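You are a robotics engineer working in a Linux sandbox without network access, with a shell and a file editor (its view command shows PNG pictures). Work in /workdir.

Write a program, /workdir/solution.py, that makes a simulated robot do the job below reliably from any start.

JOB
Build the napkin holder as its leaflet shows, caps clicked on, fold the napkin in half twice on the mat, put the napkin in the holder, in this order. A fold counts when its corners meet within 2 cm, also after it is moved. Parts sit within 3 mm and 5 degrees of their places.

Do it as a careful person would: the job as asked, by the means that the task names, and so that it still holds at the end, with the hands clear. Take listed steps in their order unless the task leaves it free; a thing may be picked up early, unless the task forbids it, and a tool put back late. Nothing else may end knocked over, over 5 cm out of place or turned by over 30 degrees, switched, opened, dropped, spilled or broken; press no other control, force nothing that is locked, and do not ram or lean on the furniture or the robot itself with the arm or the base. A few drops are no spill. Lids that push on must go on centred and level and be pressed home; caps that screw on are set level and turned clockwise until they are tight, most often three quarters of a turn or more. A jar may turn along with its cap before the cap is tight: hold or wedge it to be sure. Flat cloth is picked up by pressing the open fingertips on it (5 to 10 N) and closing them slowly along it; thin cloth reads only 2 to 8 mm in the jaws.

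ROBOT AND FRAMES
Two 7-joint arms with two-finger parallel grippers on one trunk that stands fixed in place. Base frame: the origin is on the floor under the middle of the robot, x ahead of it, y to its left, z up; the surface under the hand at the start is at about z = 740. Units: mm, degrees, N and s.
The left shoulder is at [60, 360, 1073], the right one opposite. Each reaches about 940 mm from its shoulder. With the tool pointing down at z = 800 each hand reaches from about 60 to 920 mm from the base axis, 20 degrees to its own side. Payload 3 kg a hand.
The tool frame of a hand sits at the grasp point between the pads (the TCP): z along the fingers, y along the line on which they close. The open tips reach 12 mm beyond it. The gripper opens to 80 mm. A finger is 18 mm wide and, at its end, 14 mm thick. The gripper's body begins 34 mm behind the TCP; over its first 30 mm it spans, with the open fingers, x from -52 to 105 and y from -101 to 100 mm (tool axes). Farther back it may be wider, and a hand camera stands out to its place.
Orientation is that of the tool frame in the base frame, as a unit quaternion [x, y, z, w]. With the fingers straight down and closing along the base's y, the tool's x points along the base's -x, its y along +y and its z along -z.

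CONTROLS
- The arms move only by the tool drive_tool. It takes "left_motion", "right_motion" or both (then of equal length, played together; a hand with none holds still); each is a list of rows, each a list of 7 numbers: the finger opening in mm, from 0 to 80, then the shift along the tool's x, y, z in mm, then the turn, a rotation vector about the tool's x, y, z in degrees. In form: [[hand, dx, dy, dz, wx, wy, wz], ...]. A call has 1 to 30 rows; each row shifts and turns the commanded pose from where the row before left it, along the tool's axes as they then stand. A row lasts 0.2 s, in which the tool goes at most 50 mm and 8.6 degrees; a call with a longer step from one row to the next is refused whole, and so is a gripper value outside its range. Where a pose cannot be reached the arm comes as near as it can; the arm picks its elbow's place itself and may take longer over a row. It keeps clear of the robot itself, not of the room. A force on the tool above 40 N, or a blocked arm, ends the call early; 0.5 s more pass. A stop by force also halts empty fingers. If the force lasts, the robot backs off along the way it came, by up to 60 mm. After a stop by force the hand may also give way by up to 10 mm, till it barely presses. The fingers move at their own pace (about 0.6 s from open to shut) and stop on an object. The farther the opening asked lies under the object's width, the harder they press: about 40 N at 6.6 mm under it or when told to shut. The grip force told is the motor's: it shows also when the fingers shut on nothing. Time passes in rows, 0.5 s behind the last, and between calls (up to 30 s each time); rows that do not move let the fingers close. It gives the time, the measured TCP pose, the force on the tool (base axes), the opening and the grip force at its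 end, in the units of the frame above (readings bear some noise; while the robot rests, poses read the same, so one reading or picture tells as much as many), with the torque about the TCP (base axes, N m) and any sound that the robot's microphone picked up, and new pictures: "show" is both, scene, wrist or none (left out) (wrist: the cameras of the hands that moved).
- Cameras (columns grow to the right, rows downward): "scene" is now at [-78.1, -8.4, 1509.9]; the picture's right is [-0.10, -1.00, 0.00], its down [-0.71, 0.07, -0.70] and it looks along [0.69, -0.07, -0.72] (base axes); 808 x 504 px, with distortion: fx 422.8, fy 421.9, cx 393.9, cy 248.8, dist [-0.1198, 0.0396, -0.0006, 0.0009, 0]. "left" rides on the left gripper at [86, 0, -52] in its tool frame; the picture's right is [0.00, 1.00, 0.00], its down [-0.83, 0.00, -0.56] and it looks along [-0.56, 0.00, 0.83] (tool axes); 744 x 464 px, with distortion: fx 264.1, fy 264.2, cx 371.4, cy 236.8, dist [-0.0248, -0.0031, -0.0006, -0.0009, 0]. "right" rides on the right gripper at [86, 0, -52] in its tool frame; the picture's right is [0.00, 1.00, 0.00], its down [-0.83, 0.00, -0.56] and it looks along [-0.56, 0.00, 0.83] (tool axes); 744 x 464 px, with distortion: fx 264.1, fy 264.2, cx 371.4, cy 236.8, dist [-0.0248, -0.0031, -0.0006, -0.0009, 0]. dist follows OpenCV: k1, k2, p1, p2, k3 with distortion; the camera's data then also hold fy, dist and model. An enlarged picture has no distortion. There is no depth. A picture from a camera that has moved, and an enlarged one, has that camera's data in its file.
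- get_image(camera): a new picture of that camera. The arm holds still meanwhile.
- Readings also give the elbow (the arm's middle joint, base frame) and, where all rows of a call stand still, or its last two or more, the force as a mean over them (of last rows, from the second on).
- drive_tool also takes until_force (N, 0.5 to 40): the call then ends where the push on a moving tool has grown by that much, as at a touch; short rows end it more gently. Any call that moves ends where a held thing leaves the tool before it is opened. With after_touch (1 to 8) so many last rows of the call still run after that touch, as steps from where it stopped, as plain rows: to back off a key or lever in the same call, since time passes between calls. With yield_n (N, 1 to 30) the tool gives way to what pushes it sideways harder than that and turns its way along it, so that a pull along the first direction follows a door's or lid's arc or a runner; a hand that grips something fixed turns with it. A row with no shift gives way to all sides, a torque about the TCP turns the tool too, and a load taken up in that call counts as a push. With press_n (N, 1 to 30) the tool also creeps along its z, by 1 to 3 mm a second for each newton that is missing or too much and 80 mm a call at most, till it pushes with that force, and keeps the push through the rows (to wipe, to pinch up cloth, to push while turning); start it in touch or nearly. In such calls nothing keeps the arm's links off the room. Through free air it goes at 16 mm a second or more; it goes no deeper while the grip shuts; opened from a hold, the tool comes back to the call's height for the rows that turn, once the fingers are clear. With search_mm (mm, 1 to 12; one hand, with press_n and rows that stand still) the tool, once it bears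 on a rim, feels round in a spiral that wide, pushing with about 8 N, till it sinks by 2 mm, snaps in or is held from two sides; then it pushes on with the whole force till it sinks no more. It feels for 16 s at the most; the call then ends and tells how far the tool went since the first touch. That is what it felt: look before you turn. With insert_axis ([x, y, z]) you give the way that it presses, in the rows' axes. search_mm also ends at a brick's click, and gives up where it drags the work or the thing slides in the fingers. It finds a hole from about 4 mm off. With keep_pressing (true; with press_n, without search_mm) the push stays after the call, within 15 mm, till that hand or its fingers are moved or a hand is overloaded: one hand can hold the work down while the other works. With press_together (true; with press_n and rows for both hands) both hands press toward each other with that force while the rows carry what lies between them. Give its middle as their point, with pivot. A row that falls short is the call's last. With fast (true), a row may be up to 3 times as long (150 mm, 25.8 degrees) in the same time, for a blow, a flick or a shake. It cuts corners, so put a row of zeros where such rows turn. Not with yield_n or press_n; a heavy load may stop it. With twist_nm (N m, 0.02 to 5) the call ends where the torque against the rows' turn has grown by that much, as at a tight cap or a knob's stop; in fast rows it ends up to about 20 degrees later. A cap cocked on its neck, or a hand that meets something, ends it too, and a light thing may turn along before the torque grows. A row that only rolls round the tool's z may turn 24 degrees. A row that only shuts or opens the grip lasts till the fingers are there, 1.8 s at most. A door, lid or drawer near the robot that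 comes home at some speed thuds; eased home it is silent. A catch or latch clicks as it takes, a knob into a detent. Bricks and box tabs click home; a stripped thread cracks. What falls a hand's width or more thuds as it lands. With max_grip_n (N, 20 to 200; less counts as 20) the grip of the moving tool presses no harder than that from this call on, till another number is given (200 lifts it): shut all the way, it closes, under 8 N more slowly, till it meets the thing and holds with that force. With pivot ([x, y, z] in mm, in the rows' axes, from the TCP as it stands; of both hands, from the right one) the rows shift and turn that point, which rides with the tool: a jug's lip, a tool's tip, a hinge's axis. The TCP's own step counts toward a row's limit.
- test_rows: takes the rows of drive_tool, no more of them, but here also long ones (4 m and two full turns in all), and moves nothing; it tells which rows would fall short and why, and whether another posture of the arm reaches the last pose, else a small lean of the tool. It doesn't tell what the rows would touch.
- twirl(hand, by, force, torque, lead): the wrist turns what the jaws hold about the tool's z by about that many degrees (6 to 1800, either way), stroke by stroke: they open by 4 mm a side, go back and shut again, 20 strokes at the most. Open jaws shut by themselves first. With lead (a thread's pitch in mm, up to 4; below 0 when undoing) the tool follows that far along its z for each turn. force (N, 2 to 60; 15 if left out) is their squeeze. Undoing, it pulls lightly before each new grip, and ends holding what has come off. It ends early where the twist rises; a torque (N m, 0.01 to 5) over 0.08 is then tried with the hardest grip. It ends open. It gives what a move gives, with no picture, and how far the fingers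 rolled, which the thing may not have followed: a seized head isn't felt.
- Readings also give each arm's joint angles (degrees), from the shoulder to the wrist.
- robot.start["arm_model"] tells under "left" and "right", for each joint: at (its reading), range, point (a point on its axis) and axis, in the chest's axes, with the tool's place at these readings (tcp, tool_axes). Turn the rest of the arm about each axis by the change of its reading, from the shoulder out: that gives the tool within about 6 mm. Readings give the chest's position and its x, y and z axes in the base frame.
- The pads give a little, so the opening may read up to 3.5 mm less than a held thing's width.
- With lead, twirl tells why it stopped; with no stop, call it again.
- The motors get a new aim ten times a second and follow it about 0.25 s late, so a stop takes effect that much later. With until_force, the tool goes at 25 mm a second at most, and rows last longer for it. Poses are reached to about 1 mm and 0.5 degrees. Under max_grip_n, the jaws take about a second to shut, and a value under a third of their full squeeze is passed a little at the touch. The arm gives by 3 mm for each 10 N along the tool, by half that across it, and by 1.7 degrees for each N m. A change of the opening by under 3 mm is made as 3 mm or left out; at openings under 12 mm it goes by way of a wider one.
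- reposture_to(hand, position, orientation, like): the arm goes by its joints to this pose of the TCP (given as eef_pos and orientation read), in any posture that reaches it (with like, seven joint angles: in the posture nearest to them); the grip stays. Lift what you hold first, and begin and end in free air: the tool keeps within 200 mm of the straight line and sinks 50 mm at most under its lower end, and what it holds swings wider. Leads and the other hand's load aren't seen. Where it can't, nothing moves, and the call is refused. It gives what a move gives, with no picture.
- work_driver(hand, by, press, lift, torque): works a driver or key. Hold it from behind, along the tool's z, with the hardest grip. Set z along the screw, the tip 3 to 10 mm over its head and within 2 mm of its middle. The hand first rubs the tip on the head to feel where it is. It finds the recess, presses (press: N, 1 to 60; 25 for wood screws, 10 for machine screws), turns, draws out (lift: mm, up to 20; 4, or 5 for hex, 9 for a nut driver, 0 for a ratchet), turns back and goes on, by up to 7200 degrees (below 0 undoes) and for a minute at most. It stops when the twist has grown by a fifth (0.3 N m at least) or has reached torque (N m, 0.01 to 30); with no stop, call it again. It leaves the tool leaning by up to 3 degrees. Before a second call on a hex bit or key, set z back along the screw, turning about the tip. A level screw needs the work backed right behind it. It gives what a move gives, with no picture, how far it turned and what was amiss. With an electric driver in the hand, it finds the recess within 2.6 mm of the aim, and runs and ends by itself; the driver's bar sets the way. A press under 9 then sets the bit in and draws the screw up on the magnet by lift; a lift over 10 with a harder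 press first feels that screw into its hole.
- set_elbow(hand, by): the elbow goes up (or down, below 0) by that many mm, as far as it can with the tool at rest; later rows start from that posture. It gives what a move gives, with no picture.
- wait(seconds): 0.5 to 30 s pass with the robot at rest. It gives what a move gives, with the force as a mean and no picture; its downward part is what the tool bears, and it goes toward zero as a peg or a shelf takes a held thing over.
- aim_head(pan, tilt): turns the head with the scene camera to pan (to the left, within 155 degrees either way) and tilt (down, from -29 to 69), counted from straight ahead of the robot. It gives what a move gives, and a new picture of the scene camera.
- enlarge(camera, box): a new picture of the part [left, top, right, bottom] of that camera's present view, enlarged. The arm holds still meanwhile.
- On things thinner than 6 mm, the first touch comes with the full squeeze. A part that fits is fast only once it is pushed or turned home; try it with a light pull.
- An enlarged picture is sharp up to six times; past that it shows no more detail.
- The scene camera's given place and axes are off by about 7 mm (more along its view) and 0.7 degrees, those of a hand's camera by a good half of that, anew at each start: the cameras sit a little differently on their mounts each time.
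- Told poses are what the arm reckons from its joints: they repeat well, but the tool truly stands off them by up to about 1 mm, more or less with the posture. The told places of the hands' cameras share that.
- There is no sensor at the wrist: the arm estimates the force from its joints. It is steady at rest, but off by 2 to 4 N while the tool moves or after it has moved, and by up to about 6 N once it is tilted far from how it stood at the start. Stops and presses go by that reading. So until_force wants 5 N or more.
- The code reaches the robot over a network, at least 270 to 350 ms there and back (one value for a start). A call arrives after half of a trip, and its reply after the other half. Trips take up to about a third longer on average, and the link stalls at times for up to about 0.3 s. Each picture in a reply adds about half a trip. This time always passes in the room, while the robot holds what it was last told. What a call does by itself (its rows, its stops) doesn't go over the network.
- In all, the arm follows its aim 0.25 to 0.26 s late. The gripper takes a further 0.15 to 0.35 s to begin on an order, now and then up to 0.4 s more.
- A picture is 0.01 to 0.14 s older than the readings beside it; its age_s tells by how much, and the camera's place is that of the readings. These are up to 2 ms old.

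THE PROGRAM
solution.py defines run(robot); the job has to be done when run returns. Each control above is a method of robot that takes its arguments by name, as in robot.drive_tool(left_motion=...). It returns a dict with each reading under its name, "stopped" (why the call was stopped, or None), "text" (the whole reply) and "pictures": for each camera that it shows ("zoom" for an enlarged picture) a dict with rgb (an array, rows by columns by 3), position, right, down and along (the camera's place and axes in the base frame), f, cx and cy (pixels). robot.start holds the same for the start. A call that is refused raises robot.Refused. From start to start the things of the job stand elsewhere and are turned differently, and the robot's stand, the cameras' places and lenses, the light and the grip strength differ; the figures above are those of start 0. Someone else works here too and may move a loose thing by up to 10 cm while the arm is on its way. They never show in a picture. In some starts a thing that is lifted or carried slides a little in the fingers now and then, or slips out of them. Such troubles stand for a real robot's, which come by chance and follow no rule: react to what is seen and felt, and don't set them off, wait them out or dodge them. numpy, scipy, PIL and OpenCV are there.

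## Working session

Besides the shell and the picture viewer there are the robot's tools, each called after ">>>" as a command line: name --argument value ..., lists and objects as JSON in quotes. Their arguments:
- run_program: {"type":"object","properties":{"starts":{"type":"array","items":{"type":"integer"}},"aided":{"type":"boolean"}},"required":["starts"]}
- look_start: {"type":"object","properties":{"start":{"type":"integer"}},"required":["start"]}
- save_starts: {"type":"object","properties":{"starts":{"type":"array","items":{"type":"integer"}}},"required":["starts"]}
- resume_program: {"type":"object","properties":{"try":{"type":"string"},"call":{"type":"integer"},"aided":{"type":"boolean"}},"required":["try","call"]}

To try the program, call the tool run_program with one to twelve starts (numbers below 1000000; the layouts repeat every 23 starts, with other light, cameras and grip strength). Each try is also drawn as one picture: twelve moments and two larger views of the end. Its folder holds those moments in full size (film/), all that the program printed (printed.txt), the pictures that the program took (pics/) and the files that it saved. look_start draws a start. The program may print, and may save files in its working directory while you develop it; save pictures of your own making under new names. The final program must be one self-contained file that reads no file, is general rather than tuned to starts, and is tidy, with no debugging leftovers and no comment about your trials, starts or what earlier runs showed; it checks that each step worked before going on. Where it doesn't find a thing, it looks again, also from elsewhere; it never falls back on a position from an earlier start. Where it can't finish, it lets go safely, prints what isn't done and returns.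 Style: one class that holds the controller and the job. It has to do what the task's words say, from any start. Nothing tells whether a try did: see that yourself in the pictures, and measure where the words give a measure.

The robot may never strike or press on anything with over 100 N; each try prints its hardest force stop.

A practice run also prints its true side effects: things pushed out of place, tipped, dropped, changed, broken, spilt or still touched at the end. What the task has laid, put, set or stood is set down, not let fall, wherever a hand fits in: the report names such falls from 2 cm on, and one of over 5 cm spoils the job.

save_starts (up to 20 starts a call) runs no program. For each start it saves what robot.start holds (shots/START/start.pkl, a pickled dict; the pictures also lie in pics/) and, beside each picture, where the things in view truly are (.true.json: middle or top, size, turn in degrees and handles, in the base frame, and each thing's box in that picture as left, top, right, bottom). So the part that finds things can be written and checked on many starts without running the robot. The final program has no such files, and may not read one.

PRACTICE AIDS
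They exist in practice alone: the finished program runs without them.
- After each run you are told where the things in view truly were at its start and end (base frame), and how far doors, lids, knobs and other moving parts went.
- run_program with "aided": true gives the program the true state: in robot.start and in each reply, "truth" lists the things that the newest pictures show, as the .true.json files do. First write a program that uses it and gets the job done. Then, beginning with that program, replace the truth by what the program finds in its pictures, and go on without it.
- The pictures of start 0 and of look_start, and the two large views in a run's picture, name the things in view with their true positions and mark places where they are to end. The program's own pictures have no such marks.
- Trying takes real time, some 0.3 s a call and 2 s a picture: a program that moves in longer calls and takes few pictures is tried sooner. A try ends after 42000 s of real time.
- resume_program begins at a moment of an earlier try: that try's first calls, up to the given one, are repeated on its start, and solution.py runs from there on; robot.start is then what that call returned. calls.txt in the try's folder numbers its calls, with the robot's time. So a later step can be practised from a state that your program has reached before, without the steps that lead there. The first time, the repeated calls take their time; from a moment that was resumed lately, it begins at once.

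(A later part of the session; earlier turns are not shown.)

View /workdir/v/a.png

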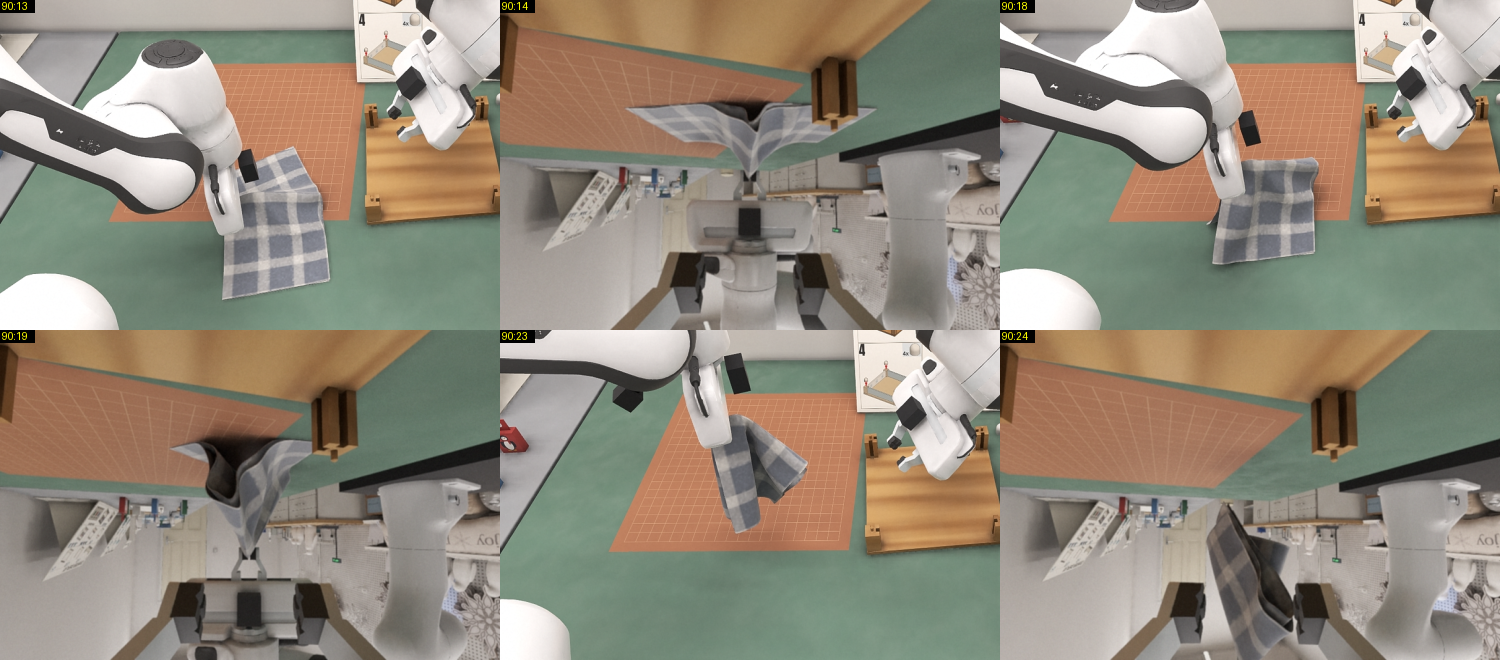

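```bash
cd /workdir && wc -l src/*.py dev/*.py && cat src/00_head.py src/10_geo.py src/20_cam.py
```

```text
    36 src/00_head.py
   126 src/10_geo.py
    91 src/20_cam.py
   232 src/25_models.py
   163 src/27_find.py
   111 src/28_arm.py
   321 src/30_job.py
   198 src/32_build.py
   210 src/34_napkin.py
    12 src/39_run.py
    34 dev/cloth.py
    23 dev/e1.py
    19 dev/e10.py
    39 dev/e11.py
    32 dev/e12.py
    41 dev/e13.py
    29 dev/e2.py
    11 dev/e3.py
    32 dev/e4.py
    16 dev/e5.py
    18 dev/e6.py
    18 dev/e7.py
    16 dev/e8.py
    16 dev/e9.py
    68 dev/lib.py
    26 dev/m1.py
    13 dev/m2.py
    13 dev/m3.py
    29 dev/nap.py
     7 dev/q.py
    45 dev/spy.py
    14 dev/x1.py
    17 dev/x10.py
    27 dev/x11.py
     9 dev/x12.py
    11 dev/x13.py
    12 dev/x14.py
    14 dev/x15.py
    16 dev/x16.py
    16 dev/x2.py
    20 dev/x3.py
    28 dev/x4.py
    28 dev/x5.py
    32 dev/x6.py
    35 dev/x7.py
    25 dev/x8.py
    11 dev/x9.py
    37 dev/xl.py
  2397 total
"""Builds the napkin holder, folds the napkin twice on the mat and lays it in the holder."""
import functools
import itertools
from collections import namedtuple

import cv2
import numpy as np
from scipy import ndimage
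from scipy.spatial.transform import Rotation

HANDS = ('left', 'right')
SIDE = {'left': 1, 'right': -1}
DOWN = np.diag([-1.0, 1.0, -1.0])
TABLE, TABLE_FRONT, MAT_HALF = 740.0, 285.0, 205.0

# The kit, in mm. Heights count from the underside of each part.
BASE_HALF, FLOOR, POST_AT, POST_HALF, POST_TOP, PEG_TOP = 123.0, 8.0, 110.1, 12.0, 48.0, 56.0
PANEL_HALF, PANEL_THICK, PANEL_HIGH, RACK_FLOOR = 103.0, 6.0, 39.0, 4.0
CAP_RADIUS, CAP_SIDE, CAP_HIGH = 10.8, 11.0, 20.0

# Colours as (log R/B, log G*G/(R*B)), once the camera's cast is taken out.
COLOURS = {'table': (-0.09, 0.31), 'wood': (0.61, 0.17), 'mat': (0.60, -0.08),
           'blue': (-0.27, 0.13), 'white': (0.05, 0.01), 'check': (-0.18, -0.09)}

# The arms: limits of reach and wrist turn, and heights of the TCP.
MOST_STRETCH, MOST_TWIST = 705.0, 146.0
TRAVEL, HOVER = 900.0, 835.0

# Ways to take up the napkin and lay it down again. The jaws close from `opening` with `force` on the cloth and then
# read `least` or more. `path` leads to the release as (ahead, height): it starts shallow, so that the free edges
# trail instead of tucking under. `sweep` lays the crease over. The cloth then lies over `span` from the release.
Pinch = namedtuple('Pinch', 'opening force least path sweep span')
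FIRST_FOLD = Pinch(50, 7, 1.0, ((210, 178), (150, 148), (95, 92), (30, 32), (0, 20)), ((-20, 24), (-40, 45)), (-15, 152))
SECOND_FOLD = Pinch(80, 8, 2.2, ((190, 155), (135, 128), (86, 79), (30, 32), (0, 20)), ((-25, 24), (-50, 45)), (-35, 132))
CARRY = Pinch(80, 8, 3.0, ((170, 150), (120, 135), (78, 85), (30, 38), (0, 20)), ((-22, 24), (-28, 45)), (-54, 120))
INSET = 17.0


# ---------------------------------------------------------------- geometry

def vec(*values):
    return np.array(values, float)


def at(point, z):
    """The place above or below a point at height z."""
    return vec(point[0], point[1], z)


def norm(v):
    return np.sqrt(np.square(v).sum(-1))


def unit(v):
    return v / np.maximum(norm(v), 1e-9)[..., None]


def heading(degrees):
    """The level unit vector that points at this angle."""
    return vec(np.cos(np.radians(degrees)), np.sin(np.radians(degrees)), 0)


def bearing(v):
    return np.degrees(np.arctan2(v[1], v[0]))


def wrap(degrees, period=360):
    return (degrees + period / 2) % period - period / 2


def turn(rotvec):
    return cv2.Rodrigues(np.radians(vec(*rotvec)))[0]


def rotvec_of(axes):
    return np.degrees(Rotation.from_matrix(axes).as_rotvec())


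def spin(degrees):
    c, s, _ = heading(degrees)
    return np.array([[c, -s, 0], [s, c, 0], [0, 0, 1]])


def frame(origin, axes=np.eye(3)):
    """A 4 x 4 pose."""
    pose = np.eye(4)
    pose[:3, :3], pose[:3, 3] = axes, origin
    return pose


def inverse(pose):
    return frame(-pose[:3, :3].T @ pose[:3, 3], pose[:3, :3].T)


def apply(pose, points):
    return np.asarray(points, float) @ pose[:3, :3].T + pose[:3, 3]


def nudged(pose, step):
    """The pose, shifted by step[:3] and turned by step[3:] in its own axes."""
    return pose @ frame(step[:3], turn(step[3:]))


def yaw_of(pose):
    return bearing(pose[:, 0])


def tool(point, yaw, lean=0.0, toward=0.0):
    """A tool pose with the fingers down. At yaw 0 the camera is on the robot's side;
    the fingers lean by `lean` degrees toward the bearing `toward`."""
    return frame(point, turn(lean * heading(toward - 90)) @ spin(yaw) @ DOWN)


def yaw_and_lean(pose):
    """Splits a tool pose's orientation into its yaw and the rotation vector of its lean."""
    axis = vec(pose[1, 2], -pose[0, 2], 0)
    lean = unit(axis) * np.degrees(np.arctan2(norm(axis), -pose[2, 2]))
    return yaw_of(turn(-lean) @ pose[:3, :3] @ DOWN), lean


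def shifted(pose, shift):
    return frame(pose[:3, 3] + shift, pose[:3, :3])


def raised(pose, z):
    return frame(at(pose[:3, 3], z), pose[:3, :3])


def slide(middle, shift, angle):
    """Motions that shift a thing and turn it about its middle, from none to the whole in eight steps."""
    return [frame(middle + shift * t, spin(angle * t)) @ frame(-middle) for t in np.linspace(0, 1, 9)]


def box(pose, x, y, z):
    """A box that spans these intervals in the given frame: its middle's pose and half sizes."""
    spans = np.array([x, y, z], float)
    return pose @ frame(spans.mean(1)), np.abs(spans[:, 1] - spans[:, 0]) / 2


def moved_boxes(pose, boxes):
    return [(pose @ middle, half) for middle, half in boxes]


def distance_to_boxes(boxes, points):
    """Signed distance from each point to the nearest box."""
    nearest = np.full(len(points), np.inf)
    for middle, half in boxes:
        excess = np.abs((points - middle[:3, 3]) @ middle[:3, :3]) - half
        nearest = np.minimum(nearest, norm(np.maximum(excess, 0)) + np.minimum(excess.max(1), 0))
    return nearest


def hidden(boxes, eye, points):
    """Whether a box stands between the eye and each point."""
    blocked = np.zeros(len(points), bool)
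    for middle, half in boxes:
        start = (eye - middle[:3, 3]) @ middle[:3, :3]
        ray = (points - eye) @ middle[:3, :3] + 1e-9
        one, other = (-half - start) / ray, (half - start) / ray
        enter, leave = np.minimum(one, other).max(1), np.maximum(one, other).min(1)
        blocked |= (enter < leave) & (enter < 1) & (leave > 0)
    return blocked


# ---------------------------------------------------------------- pictures

def camera_pose(picture):
    axes = np.c_[picture['right'], picture['down'], picture['along']]
    return frame(picture['position'], Rotation.from_matrix(axes).as_matrix())


def project(view, points, camera=None):
    """Pixels of base-frame points; points outside the lens's field get pixels far off."""
    local = apply(inverse(view['camera'] if camera is None else camera), points)
    depth = np.maximum(local[..., 2], 1e-3)
    x, y = local[..., 0] / depth, local[..., 1] / depth
    r2 = np.minimum(x * x + y * y, 4.0)
    k1, k2, p1, p2, k3 = view.get('dist', np.zeros(5))
    radial = 1 + r2 * (k1 + r2 * (k2 + r2 * k3))
    u = x * radial + 2 * p1 * x * y + p2 * (r2 + 2 * x * x)
    v = y * radial + 2 * p2 * x * y + p1 * (r2 + 2 * y * y)
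    pixels = np.stack([view['f'] * u + view['cx'], view.get('fy', view['f']) * v + view['cy']], -1) - 0.5
    return np.where(r2[..., None] < 4.0, pixels, -1e4)


def inside(view, pixels, margin=0):
    height, width = view['rgb'].shape[:2]
    return ((pixels >= margin) & (pixels <= vec(width - 1, height - 1) - margin)).all(-1)


def sample(image, pixels):
    """Bilinear samples of an image at a two-dimensional array of pixels."""
    return cv2.remap(image, pixels.astype(np.float32), None, cv2.INTER_LINEAR, borderMode=cv2.BORDER_REPLICATE)


def tints(rgb):
    """Per pixel: log R/B, log G*G/(R*B) and the log of the brightness."""
    red, green, blue = cv2.split(np.log(cv2.GaussianBlur(rgb.astype(np.float32), (0, 0), 0.7) + 4))
    return cv2.merge([red - blue, 2 * green - red - blue, (red + green + blue) / 3])


def colour_cast(tint, cast):
    """Improves a guess of the camera's colour cast by the table's colour, if enough of it shows."""
    colours = tint[::4, ::4, :2].reshape(-1, 2) - COLOURS['table']
    for radius in (0.25, 0.12, 0.08):
        table = norm((colours - cast) * (1, 1.6)) < radius
        if table.mean() < 0.08:
            break
        cast = np.median(colours[table], axis=0)
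    return cast


def has_colour(tint, *names):
    """Where the nearest of the known colours is one of these."""
    distances = np.stack([norm(tint[..., :2] - np.float32(c)) for c in COLOURS.values()], -1)
    return np.isin(distances.argmin(-1), [list(COLOURS).index(name) for name in names])


def plan(view, z, middle, half, step):
    """The view as seen from straight above, for things at height z:
    the places of its cells, their tints, and which of them the camera sees."""
    xs, ys = (np.arange(m - h, m + h, step) for m, h in zip(middle, np.broadcast_to(half, 2)))
    places = np.stack(np.broadcast_arrays(xs[:, None], ys[None], z), -1)
    pixels = project(view, places)
    seen = inside(view, pixels, 2) & (sample(view['covered'], pixels) < 0.5)
    return places, sample(view['tint'], pixels), seen


def masked(view, boxes):
    """The view without the part of the picture that these boxes fill."""
    mask = view['covered'].copy()
    grid = np.array(list(itertools.product(np.linspace(-1, 1, 9), repeat=3)))
    for middle, half in boxes:
        pixels = project(view, apply(middle, grid * half))
        pixels = pixels[pixels[:, 0] > -1e4]
        if len(pixels):
            cv2.fillConvexPoly(mask, cv2.convexHull(pixels.astype(np.int32)), 1)
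    return dict(view, covered=mask)


def peaks(score, least, apart):
    """Indices of the local maxima above a threshold, best first."""
    found = np.argwhere((score == ndimage.maximum_filter(score, 5)) & (score > least))
    kept = []
    for index in sorted(map(tuple, found), key=lambda i: -score[i]):
        if all(norm(np.subtract(index, other)) > apart for other in kept):
            kept.append(index)
    return kept


def distinct(poses, apart):
    """The poses without those that lie close to an earlier one."""
    return [pose for k, pose in enumerate(poses) if all(norm(pose[:2, 3] - other[:2, 3]) > apart for other in poses[:k])]
```

```bash
cd /workdir && cat src/28_arm.py src/30_job.py
```

```text
# ---------------------------------------------------------------- the arms

def shoulder(hand):
    return vec(60, 360 * SIDE[hand], 1073)


def stretch(hand, pose):
    """The distance from the shoulder to the wrist joint with the tool at this pose."""
    fingers = pose[:3, 2]
    back = shoulder(hand) - pose[:3, 3] + 207 * fingers
    return norm(back - 88 * unit(back - (back @ fingers) * fingers))


def twist(hand, pose):
    """How far the wrist's last joint is from the middle of its range at this pose."""
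    return wrap(SIDE[hand] * (yaw_and_lean(pose)[0] - bearing(pose[:3, 3] - shoulder(hand))) + 45)


def strain(hand, pose):
    """A cost that grows as the arm nears its limits."""
    length, turned = stretch(hand, pose), abs(twist(hand, pose))
    if length > MOST_STRETCH or turned > MOST_TWIST:
        return np.inf
    return (max(0, length - 660) / 12) ** 2 + (max(0, turned - 100) / 20) ** 2 + length / 500


def within_reach(hand, pose):
    """The pose, drawn in toward the shoulder as far as needed."""
    while stretch(hand, pose) > MOST_STRETCH - 15:
        pose = shifted(pose, 5 * unit(at(shoulder(hand) - pose[:3, 3], 0)))
    return pose


def leaning(hand, point, yaw):
    """The tool at this point and yaw, leaning no more than the arm needs to reach it."""
    toward = bearing(point - shoulder(hand))
    return next((pose for pose in (tool(point, yaw, lean, toward) for lean in range(30))
                 if stretch(hand, pose) < MOST_STRETCH - 8), tool(point, yaw, 30, toward))


def way_point(hand, pose):
    """A pose as seven numbers that can be blended: position, yaw within the wrist's range, lean."""
    yaw = bearing(pose[:3, 3] - shoulder(hand)) + SIDE[hand] * (twist(hand, pose) - 45)
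    return np.r_[pose[:3, 3], yaw, yaw_and_lean(pose)[1]]


def motion_rows(points, opening):
    """The rows of drive_tool that lead through these way points."""
    poses = [frame(p[:3], turn(p[4:]) @ spin(p[3]) @ DOWN) for p in points]
    steps = [inverse(a) @ b for a, b in zip(poses, poses[1:])]
    return [np.r_[opening, step[:3, 3], rotvec_of(step[:3, :3])].tolist() for step in steps]


def misfit(one, other):
    """Distance and angle between two poses."""
    step = inverse(one) @ other
    return norm(step[:3, 3]), norm(rotvec_of(step[:3, :3]))


def surface_points(boxes):
    points = [np.zeros((0, 3))]
    for middle, half in boxes:
        axes = [np.linspace(-h, h, 2 + int(h / 4)) for h in half]
        grid = np.stack(np.meshgrid(*axes), -1).reshape(-1, 3)
        points.append(apply(middle, grid[(np.abs(grid) > half - 1e-6).any(1)]))
    return np.concatenate(points)


@functools.lru_cache(maxsize=None)
def room_around_hand(opening):
    """The distance to the hand on a 4 mm grid in the tool's frame, and where that grid begins."""
    grid = np.stack(np.mgrid[-80:133:4, -128:129:4, -260:41:4], -1)
    return distance_to_boxes(hand_boxes(opening), grid.reshape(-1, 3)).reshape(grid.shape[:3]), grid[0, 0, 0]


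def crowding(pose, opening, obstacles):
    """A cost that grows as the hand at this pose nears the obstacles."""
    distances, origin = room_around_hand(opening)
    room = ndimage.map_coordinates(distances, ((apply(inverse(pose), obstacles) - origin) / 4).T, order=1, cval=99).min(initial=99)
    return np.inf if room < 2 else (max(0, 14 - room) / 3) ** 2


def cheapest(options, extra_cost, enough=12):
    """Of (cost, option) pairs, the one that costs least with its extra cost. That is only worked out
    where it can matter, and only till there are enough workable options."""
    best = (np.inf, None)
    for cost, option in sorted(options, key=lambda pair: pair[0]):
        if cost >= best[0] or not enough:
            break
        cost += extra_cost(option)
        enough -= cost < np.inf
        best = min(best, (cost, option), key=lambda pair: pair[0])
    return best


def hand_pair(grip, half, height, ahead=0.0):
    """The tools on either side of a frame on the table, with their cameras outward; one that leans stands higher."""
    poses = {hand: leaning(hand, apply(grip, (ahead, SIDE[hand] * half, height)), yaw_of(grip) - 90 * SIDE[hand]) for hand in HANDS}
    return {hand: shifted(pose, (0, 0, 0.4 * norm(yaw_and_lean(pose)[1]) * (height < 50))) for hand, pose in poses.items()}


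def pair_distance(grip, half, ahead=0.0):
    """How far from its shoulder the farther hand of such a pair is."""
    return max(norm((apply(grip, (ahead, SIDE[hand] * half, 0)) - shoulder(hand))[:2]) for hand in HANDS)


def pair_cost(poses, opening, obstacles):
    return sum(crowding(pose, opening, obstacles) + strain(hand, pose) / 10 + (norm(yaw_and_lean(pose)[1]) / 12) ** 2
               for hand, pose in poses.items())


# ---------------------------------------------------------------- the job

class Trouble(Exception):
    """A step didn't work."""


class Misfit(Trouble):
    """A part is still held, but doesn't sit in the fingers as it should or doesn't go in."""


class NapkinJob:
    def __init__(self, robot):
        self.robot = robot
        self.reading = dict(robot.start)
        self.grip = dict.fromkeys(HANDS, 80.0)
        self.mount = {}
        self.cast = dict.fromkeys(HANDS + ('scene',), np.zeros(2))
        self.holder = self.leaflet = self.rack = self.mat = self.napkin = None
        self.seated, self.capped = set(), set()
        self.loose_panels, self.loose_caps = [], []
        self.folds, self.stowed = 0, False

    # ------------------------------------------------------------ moving

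    def call(self, control, **arguments):
        reply = getattr(self.robot, control)(**arguments)
        self.reading.update(reply)
        return reply

    def pose(self, hand):
        return frame(self.reading[hand + '_eef_pos'], Rotation.from_quat(self.reading[hand + '_orientation']).as_matrix())

    def width(self, hand):
        return self.reading[hand + '_width']

    def drive(self, ways, step=40.0, **options):
        """Moves the hands in step with each other through their lists of poses."""
        points = {hand: [way_point(hand, self.pose(hand))] for hand in ways}
        count = 0
        for goals in zip(*ways.values()):
            legs = {hand: way_point(hand, goal) - points[hand][-1] for hand, goal in zip(ways, goals)}
            rows = 1 + int(max(max(norm(leg[:3]) / step, (abs(leg[3]) + norm(leg[4:])) / 8) for leg in legs.values()))
            for hand, leg in legs.items():
                points[hand] += [points[hand][-1] + leg * k / rows for k in range(1, rows + 1)]
            count += rows
        for first in range(0, count, 30):
            motions = {hand + '_motion': motion_rows(points[hand][first:first + 31], self.grip[hand]) for hand in ways}
            reply = self.call('drive_tool', **motions, **options)
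            if reply['stopped']:
                break
        return reply

    def move(self, ways, step=40.0, tolerance=4.0, **options):
        """Like drive, but the hands have to get there."""
        for _ in range(3):
            stopped = self.drive(ways, step, **options)['stopped']
            if stopped:
                raise Trouble(f'a move was stopped: {stopped}')
            ways = {hand: way[-1:] for hand, way in ways.items()}
            distance, angle = np.max([misfit(self.pose(hand), way[0]) for hand, way in ways.items()], axis=0)
            if distance < tolerance and angle < tolerance:
                return
        if distance > tolerance + 4 or angle > tolerance + 2:
            raise Trouble('a hand fell short of its goal')

    def travel(self, goals, **options):
        """Takes the hands up, across and down to their goals."""
        ways = {}
        for hand, goal in goals.items():
            start = self.pose(hand)
            low = TRAVEL if norm(start[:2, 3] - goal[:2, 3]) > 30 or misfit(start, goal)[1] > 10 else 0
            ways[hand] = [raised(start, max(start[2, 3], low)), raised(goal, max(goal[2, 3], low)), goal]
        self.move(ways, **options)

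    def hold_still(self, hands, rows=1, **options):
        return self.call('drive_tool', **{hand + '_motion': [[self.grip[hand]] + [0] * 6] * rows for hand in hands}, **options)

    def set_grip(self, hands, opening):
        self.grip.update(dict.fromkeys(hands, float(opening)))
        self.hold_still(hands, 2)

    def rise(self, hands, z=HOVER):
        """Draws the hands straight up, slowly at first."""
        low = [hand for hand in hands if self.pose(hand)[2, 3] < z - 5]
        if low:
            self.move({hand: [raised(self.pose(hand), z)] for hand in low}, step=15)

    def park(self, *hands):
        rests = {hand: tool((380, 600 * SIDE[hand], 1080), 0) for hand in hands}
        away = {hand: rest for hand, rest in rests.items() if misfit(self.pose(hand), rest)[0] > 20}
        if away:
            self.travel(away)

    def make_room_for(self, hand):
        self.park(*(other for other in HANDS if other != hand))

    # ------------------------------------------------------------ looking

    def look(self, camera):
        picture = self.call('get_image', camera=camera)['pictures'][camera]
        tint = tints(picture['rgb'])
        self.cast[camera] = colour_cast(tint, self.cast[camera])
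        tint[..., :2] -= self.cast[camera]
        view = dict(picture, tint=tint, smooth=cv2.GaussianBlur(np.float32(picture['rgb']), (0, 0), 0.6),
                    camera=nudged(camera_pose(picture), self.mount.get(camera, np.zeros(6))),
                    covered=np.zeros(tint.shape[:2], np.float32))
        if camera == 'scene':
            return view
        view.update(tool=self.pose(camera), opening=self.width(camera))
        view = masked(view, moved_boxes(view['tool'], grown(hand_boxes(0)[6:7], 4)))
        view['body'] = view['covered']
        return masked(view, moved_boxes(view['tool'], grown(finger_boxes(view['opening']), 4)))

    def views(self, hand, point, yaw=0.0, heights=(930, 1060)):
        """Views of a place from above, then from higher up and from either side."""
        self.make_room_for(hand)
        for aside, z in [(0, z) for z in heights] + [(130, heights[-1]), (-130, heights[-1])]:
            place = at(point, z) + spin(yaw) @ (0.3 * (865 - z), aside, 0)
            self.travel({hand: within_reach(hand, tool(place, yaw))})
            yield self.look(hand)

    def overviews(self):
        """Views of the table from the head, with the hands out of the way."""
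        self.park(*HANDS)
        for pan, tilt in ((0, 47), (-22, 50), (22, 50), (0, 60)):
            self.call('aim_head', pan=pan, tilt=tilt)
            yield self.look('scene')

    def track_holder(self, view, spans=(8, 8, 2, 2)):
        """The holder's pose in this view if it is about where it was, else None."""
        pose, support = track(view, holder_outline(self.seated, self.capped), self.holder, spans, tilt=0.3)
        if support < 0.72:
            return None
        self.holder = levelled(pose, TABLE)
        return frame(pose[:3, 3], self.holder[:3, :3])

    def spot_holder(self, view):
        """Takes the holder's rough place from a view that shows it anywhere."""
        rough = find_holder(view)
        if rough is not None:
            before = 0 if self.holder is None else yaw_of(self.holder)
            self.holder = frame(rough[:3, 3], spin(before + wrap(yaw_of(rough) - before, 90)))
        return rough is not None

    def measure_holder(self, hand):
        """Looks at the holder from above; the first time, this also calibrates the hand's camera."""
        self.make_room_for(hand)
        for attempt in range(5):
            if self.holder is None or attempt in (2, 4):
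                if not any(self.spot_holder(view) for view in self.overviews()):
                    break
            yaw = wrap(yaw_of(self.holder), 90)
            view = next(self.views(hand, self.holder[:3, 3], yaw, heights=(930 if attempt != 1 else 1000,)))
            if hand in self.mount and self.track_holder(view) is not None:
                return view
            if not self.spot_holder(view):
                continue
            if hand in self.mount:
                if self.track_holder(view, (20, 20, 2, 4)) is not None:
                    return view
                continue
            mount, pose, support = calibrate(view, self.holder, holder_outline(self.seated, self.capped))
            if support > 0.75 and norm(pose[:2, 3] - view['tool'][:2, 3]) < 180:
                self.mount[hand], self.holder = mount, levelled(pose, TABLE)
                return dict(view, camera=nudged(view['camera'], mount))
        raise Trouble("the holder isn't found")

    def built_boxes(self):
        """The holder with what is on it so far."""
        parts = [panel_box(slot_frame(side)) for side in self.seated] + [cap_box(cap_frame(k)) for k in self.capped]
        return moved_boxes(self.holder, holder_boxes() + parts)

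    def obstacles(self, but=None):
        """Points on everything that the hands have to keep clear of."""
        boxes = self.built_boxes()
        boxes += [panel_box(pose) for _, pose in self.loose_panels if pose is not but]
        boxes += [cap_box(pose) for pose in self.loose_caps if pose is not but]
        if self.leaflet is not None:
            boxes.append(box(self.leaflet @ frame((-3, 0, 0), turn((0, 27, 0))), (0, 1), (-500, 400), (0, 200)))
        return surface_points(boxes)

    def survey(self):
        """Finds the holder, which way its grain runs, and the leaflet that stands behind it."""
        for hand in HANDS:
            view = self.measure_holder(hand)
        if not grain_runs_along_x(view, self.holder):
            self.holder = self.holder @ frame((0, 0, 0), spin(90))
        self.see_caps()

    def see_panels(self, view):
        """Lists the panels that stand in the rack, as this view shows them."""
        view = masked(view, grown(self.built_boxes(), 3))
        found = []
        for colour in ('blue', 'white'):
            for rough in find_panels(view, colour, view['tool'][:2, 3], 260)[:5]:
                pose, support = track(view, panel_outline(), rough, (8, 3, 1, 2))
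                if support > 0.85 and panel_colour(view, pose) == colour:
                    found.append((colour, levelled(pose, TABLE + RACK_FLOOR)))
        self.loose_panels = found

    def find_panel(self, colour):
        """Looks for a panel of this colour: in the rack, and for the rack if that is not yet known."""
        for attempt in range(2):
            if self.rack is None or attempt:
                near = self.holder[:2, 3] - (0, 200)
                spotted = (find_panels(masked(view, grown(self.built_boxes(), 25)), colour, near, (250, 300))
                           for view in self.overviews())
                self.rack = next((poses[0][:3, 3] for poses in spotted if poses), at(near, TABLE))
            for view in self.views('right', self.rack, heights=(910, 1000)):
                self.see_panels(view)
                if any(name == colour for name, _ in self.loose_panels):
                    self.rack = np.mean([pose[:3, 3] for _, pose in self.loose_panels], axis=0)
                    return
        raise Trouble(f'no {colour} panel is found')

    def caps_in(self, view, middle, half):
        """The caps that stand on the table in this part of a view."""
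        view = masked(view, grown(self.built_boxes(), 1))
        found = []
        for rough in find_caps(view, middle, half):
            pose, support = track(view, cap_outline, rough, (6, 6, 0.3, 0))
            pose = frame(at(pose[:3, 3], TABLE))
            found.append((support + stands_out_white(view, pose), pose))
        return distinct([pose for score, pose in sorted(found, key=lambda pair: -pair[0]) if score > 1.62], 15)

    def see_caps(self):
        """Lists the loose caps, and notes where the leaflet stands."""
        middle, wanted = self.holder[:3, 3] + (130, 0, 0), 4 - len(self.capped)
        self.loose_caps = []
        for view in self.views('right', middle, heights=(950, 1040)):
            leaflet = find_leaflet(view, middle)
            self.leaflet = self.leaflet if leaflet is None else leaflet
            self.loose_caps = distinct(self.loose_caps + self.caps_in(view, middle[:2] - (50, 0), (280, 400)), 15)[:wanted]
            if len(self.loose_caps) == wanted and self.leaflet is not None:
                return

    # ------------------------------------------------------------ handling parts

    def pick(self, hand, part, locate, grasp, opening, widths):
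        """Takes the part that stands at this pose. `locate(view, pose)` gives its pose in a close view,
        `grasp` is the tool's pose on the part, and `widths` what the jaws should then read."""
        self.make_room_for(hand)
        self.grip[hand] = float(opening)
        for _ in range(4):
            self.travel({hand: raised(part @ grasp, HOVER)})
            part = locate(self.look(hand), part)
            if misfit(self.pose(hand), raised(part @ grasp, HOVER))[0] < 6:
                break
        else:
            raise Trouble("the part doesn't stay where it is")
        goal = part @ grasp
        self.move({hand: [raised(goal, 822)]}, step=10, tolerance=1.5)
        self.move({hand: [goal]}, step=10, tolerance=1.5, until_force=9)
        held = inverse(self.pose(hand)) @ part
        self.take(hand, widths)
        return held

    def take(self, hand, widths):
        """Shuts the jaws on a part that should read between these widths, and lifts it."""
        opening = self.grip[hand]
        self.set_grip([hand], 0)
        if not widths[0] < self.width(hand) < widths[1]:
            self.set_grip([hand], opening)
            raise Trouble('the jaws missed the part')
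        self.rise([hand], 850)

    def set_down(self, hand, held, yaw, force):
        """Lowers the held part, turned to this yaw, till it bears on the middle of the holder's floor."""
        self.rise([hand], TRAVEL)
        for attempt in range(3):
            goal = frame(at(self.holder[:3, 3], TABLE + FLOOR), spin(yaw)) @ inverse(held)
            self.travel({hand: shifted(goal, (0, 0, 100))})
            before = self.holder
            if self.track_holder(self.look(hand)) is None:
                self.measure_holder(hand)
            if misfit(before, self.holder)[0] < 10:
                break
        self.move({hand: [shifted(goal, (0, 0, 45))]}, step=15)
        self.drive({hand: [shifted(goal, (0, 0, -8))]}, step=3, until_force=force)
        return goal @ held

    def line_up(self, hand, held, shape, locate_held, above):
        """Brings the held part to the pose `above` on the holder, by pictures that show both.
        Returns the part's pose in the hand and the holder's pose as the last picture shows it."""
        hover = 30
        for _ in range(10):
            self.travel({hand: shifted(self.holder @ above, (0, 0, hover)) @ inverse(held)}, step=40 if hover else 12)
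            view = self.look(hand)
            held = inverse(view['tool']) @ locate_held(view, view['tool'] @ held)
            holder = self.track_holder(masked(view, grown([shape(view['tool'] @ held)], 1)))
            if holder is None:
                self.rise([hand], TRAVEL)
                self.measure_holder(hand)
                hover = 30
            elif hover:
                hover = 0
            else:
                return held, holder
        raise Misfit("the part can't be lined up with the holder")

    def settle(self, hand, goal, tolerance):
        """Corrects the tool till it stands this close to the goal, sideways."""
        for _ in range(6):
            if norm(self.pose(hand)[:2, 3] - goal[:2, 3]) < tolerance:
                break
            self.drive({hand: [goal]}, step=10)

    def loosen(self, hand, opening):
        """Takes the load off the tool, then opens the jaws."""
        for _ in range(4):
            push = self.reading[hand + '_contact_force'][2]
            if push < 5:
                break
            self.drive({hand: [shifted(self.pose(hand), (0, 0, 0.3 * push))]}, step=2)
        self.set_grip([hand], opening)

    def let_go(self, hand, opening):
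        self.loosen(hand, opening)
        self.rise([hand], 850)
```

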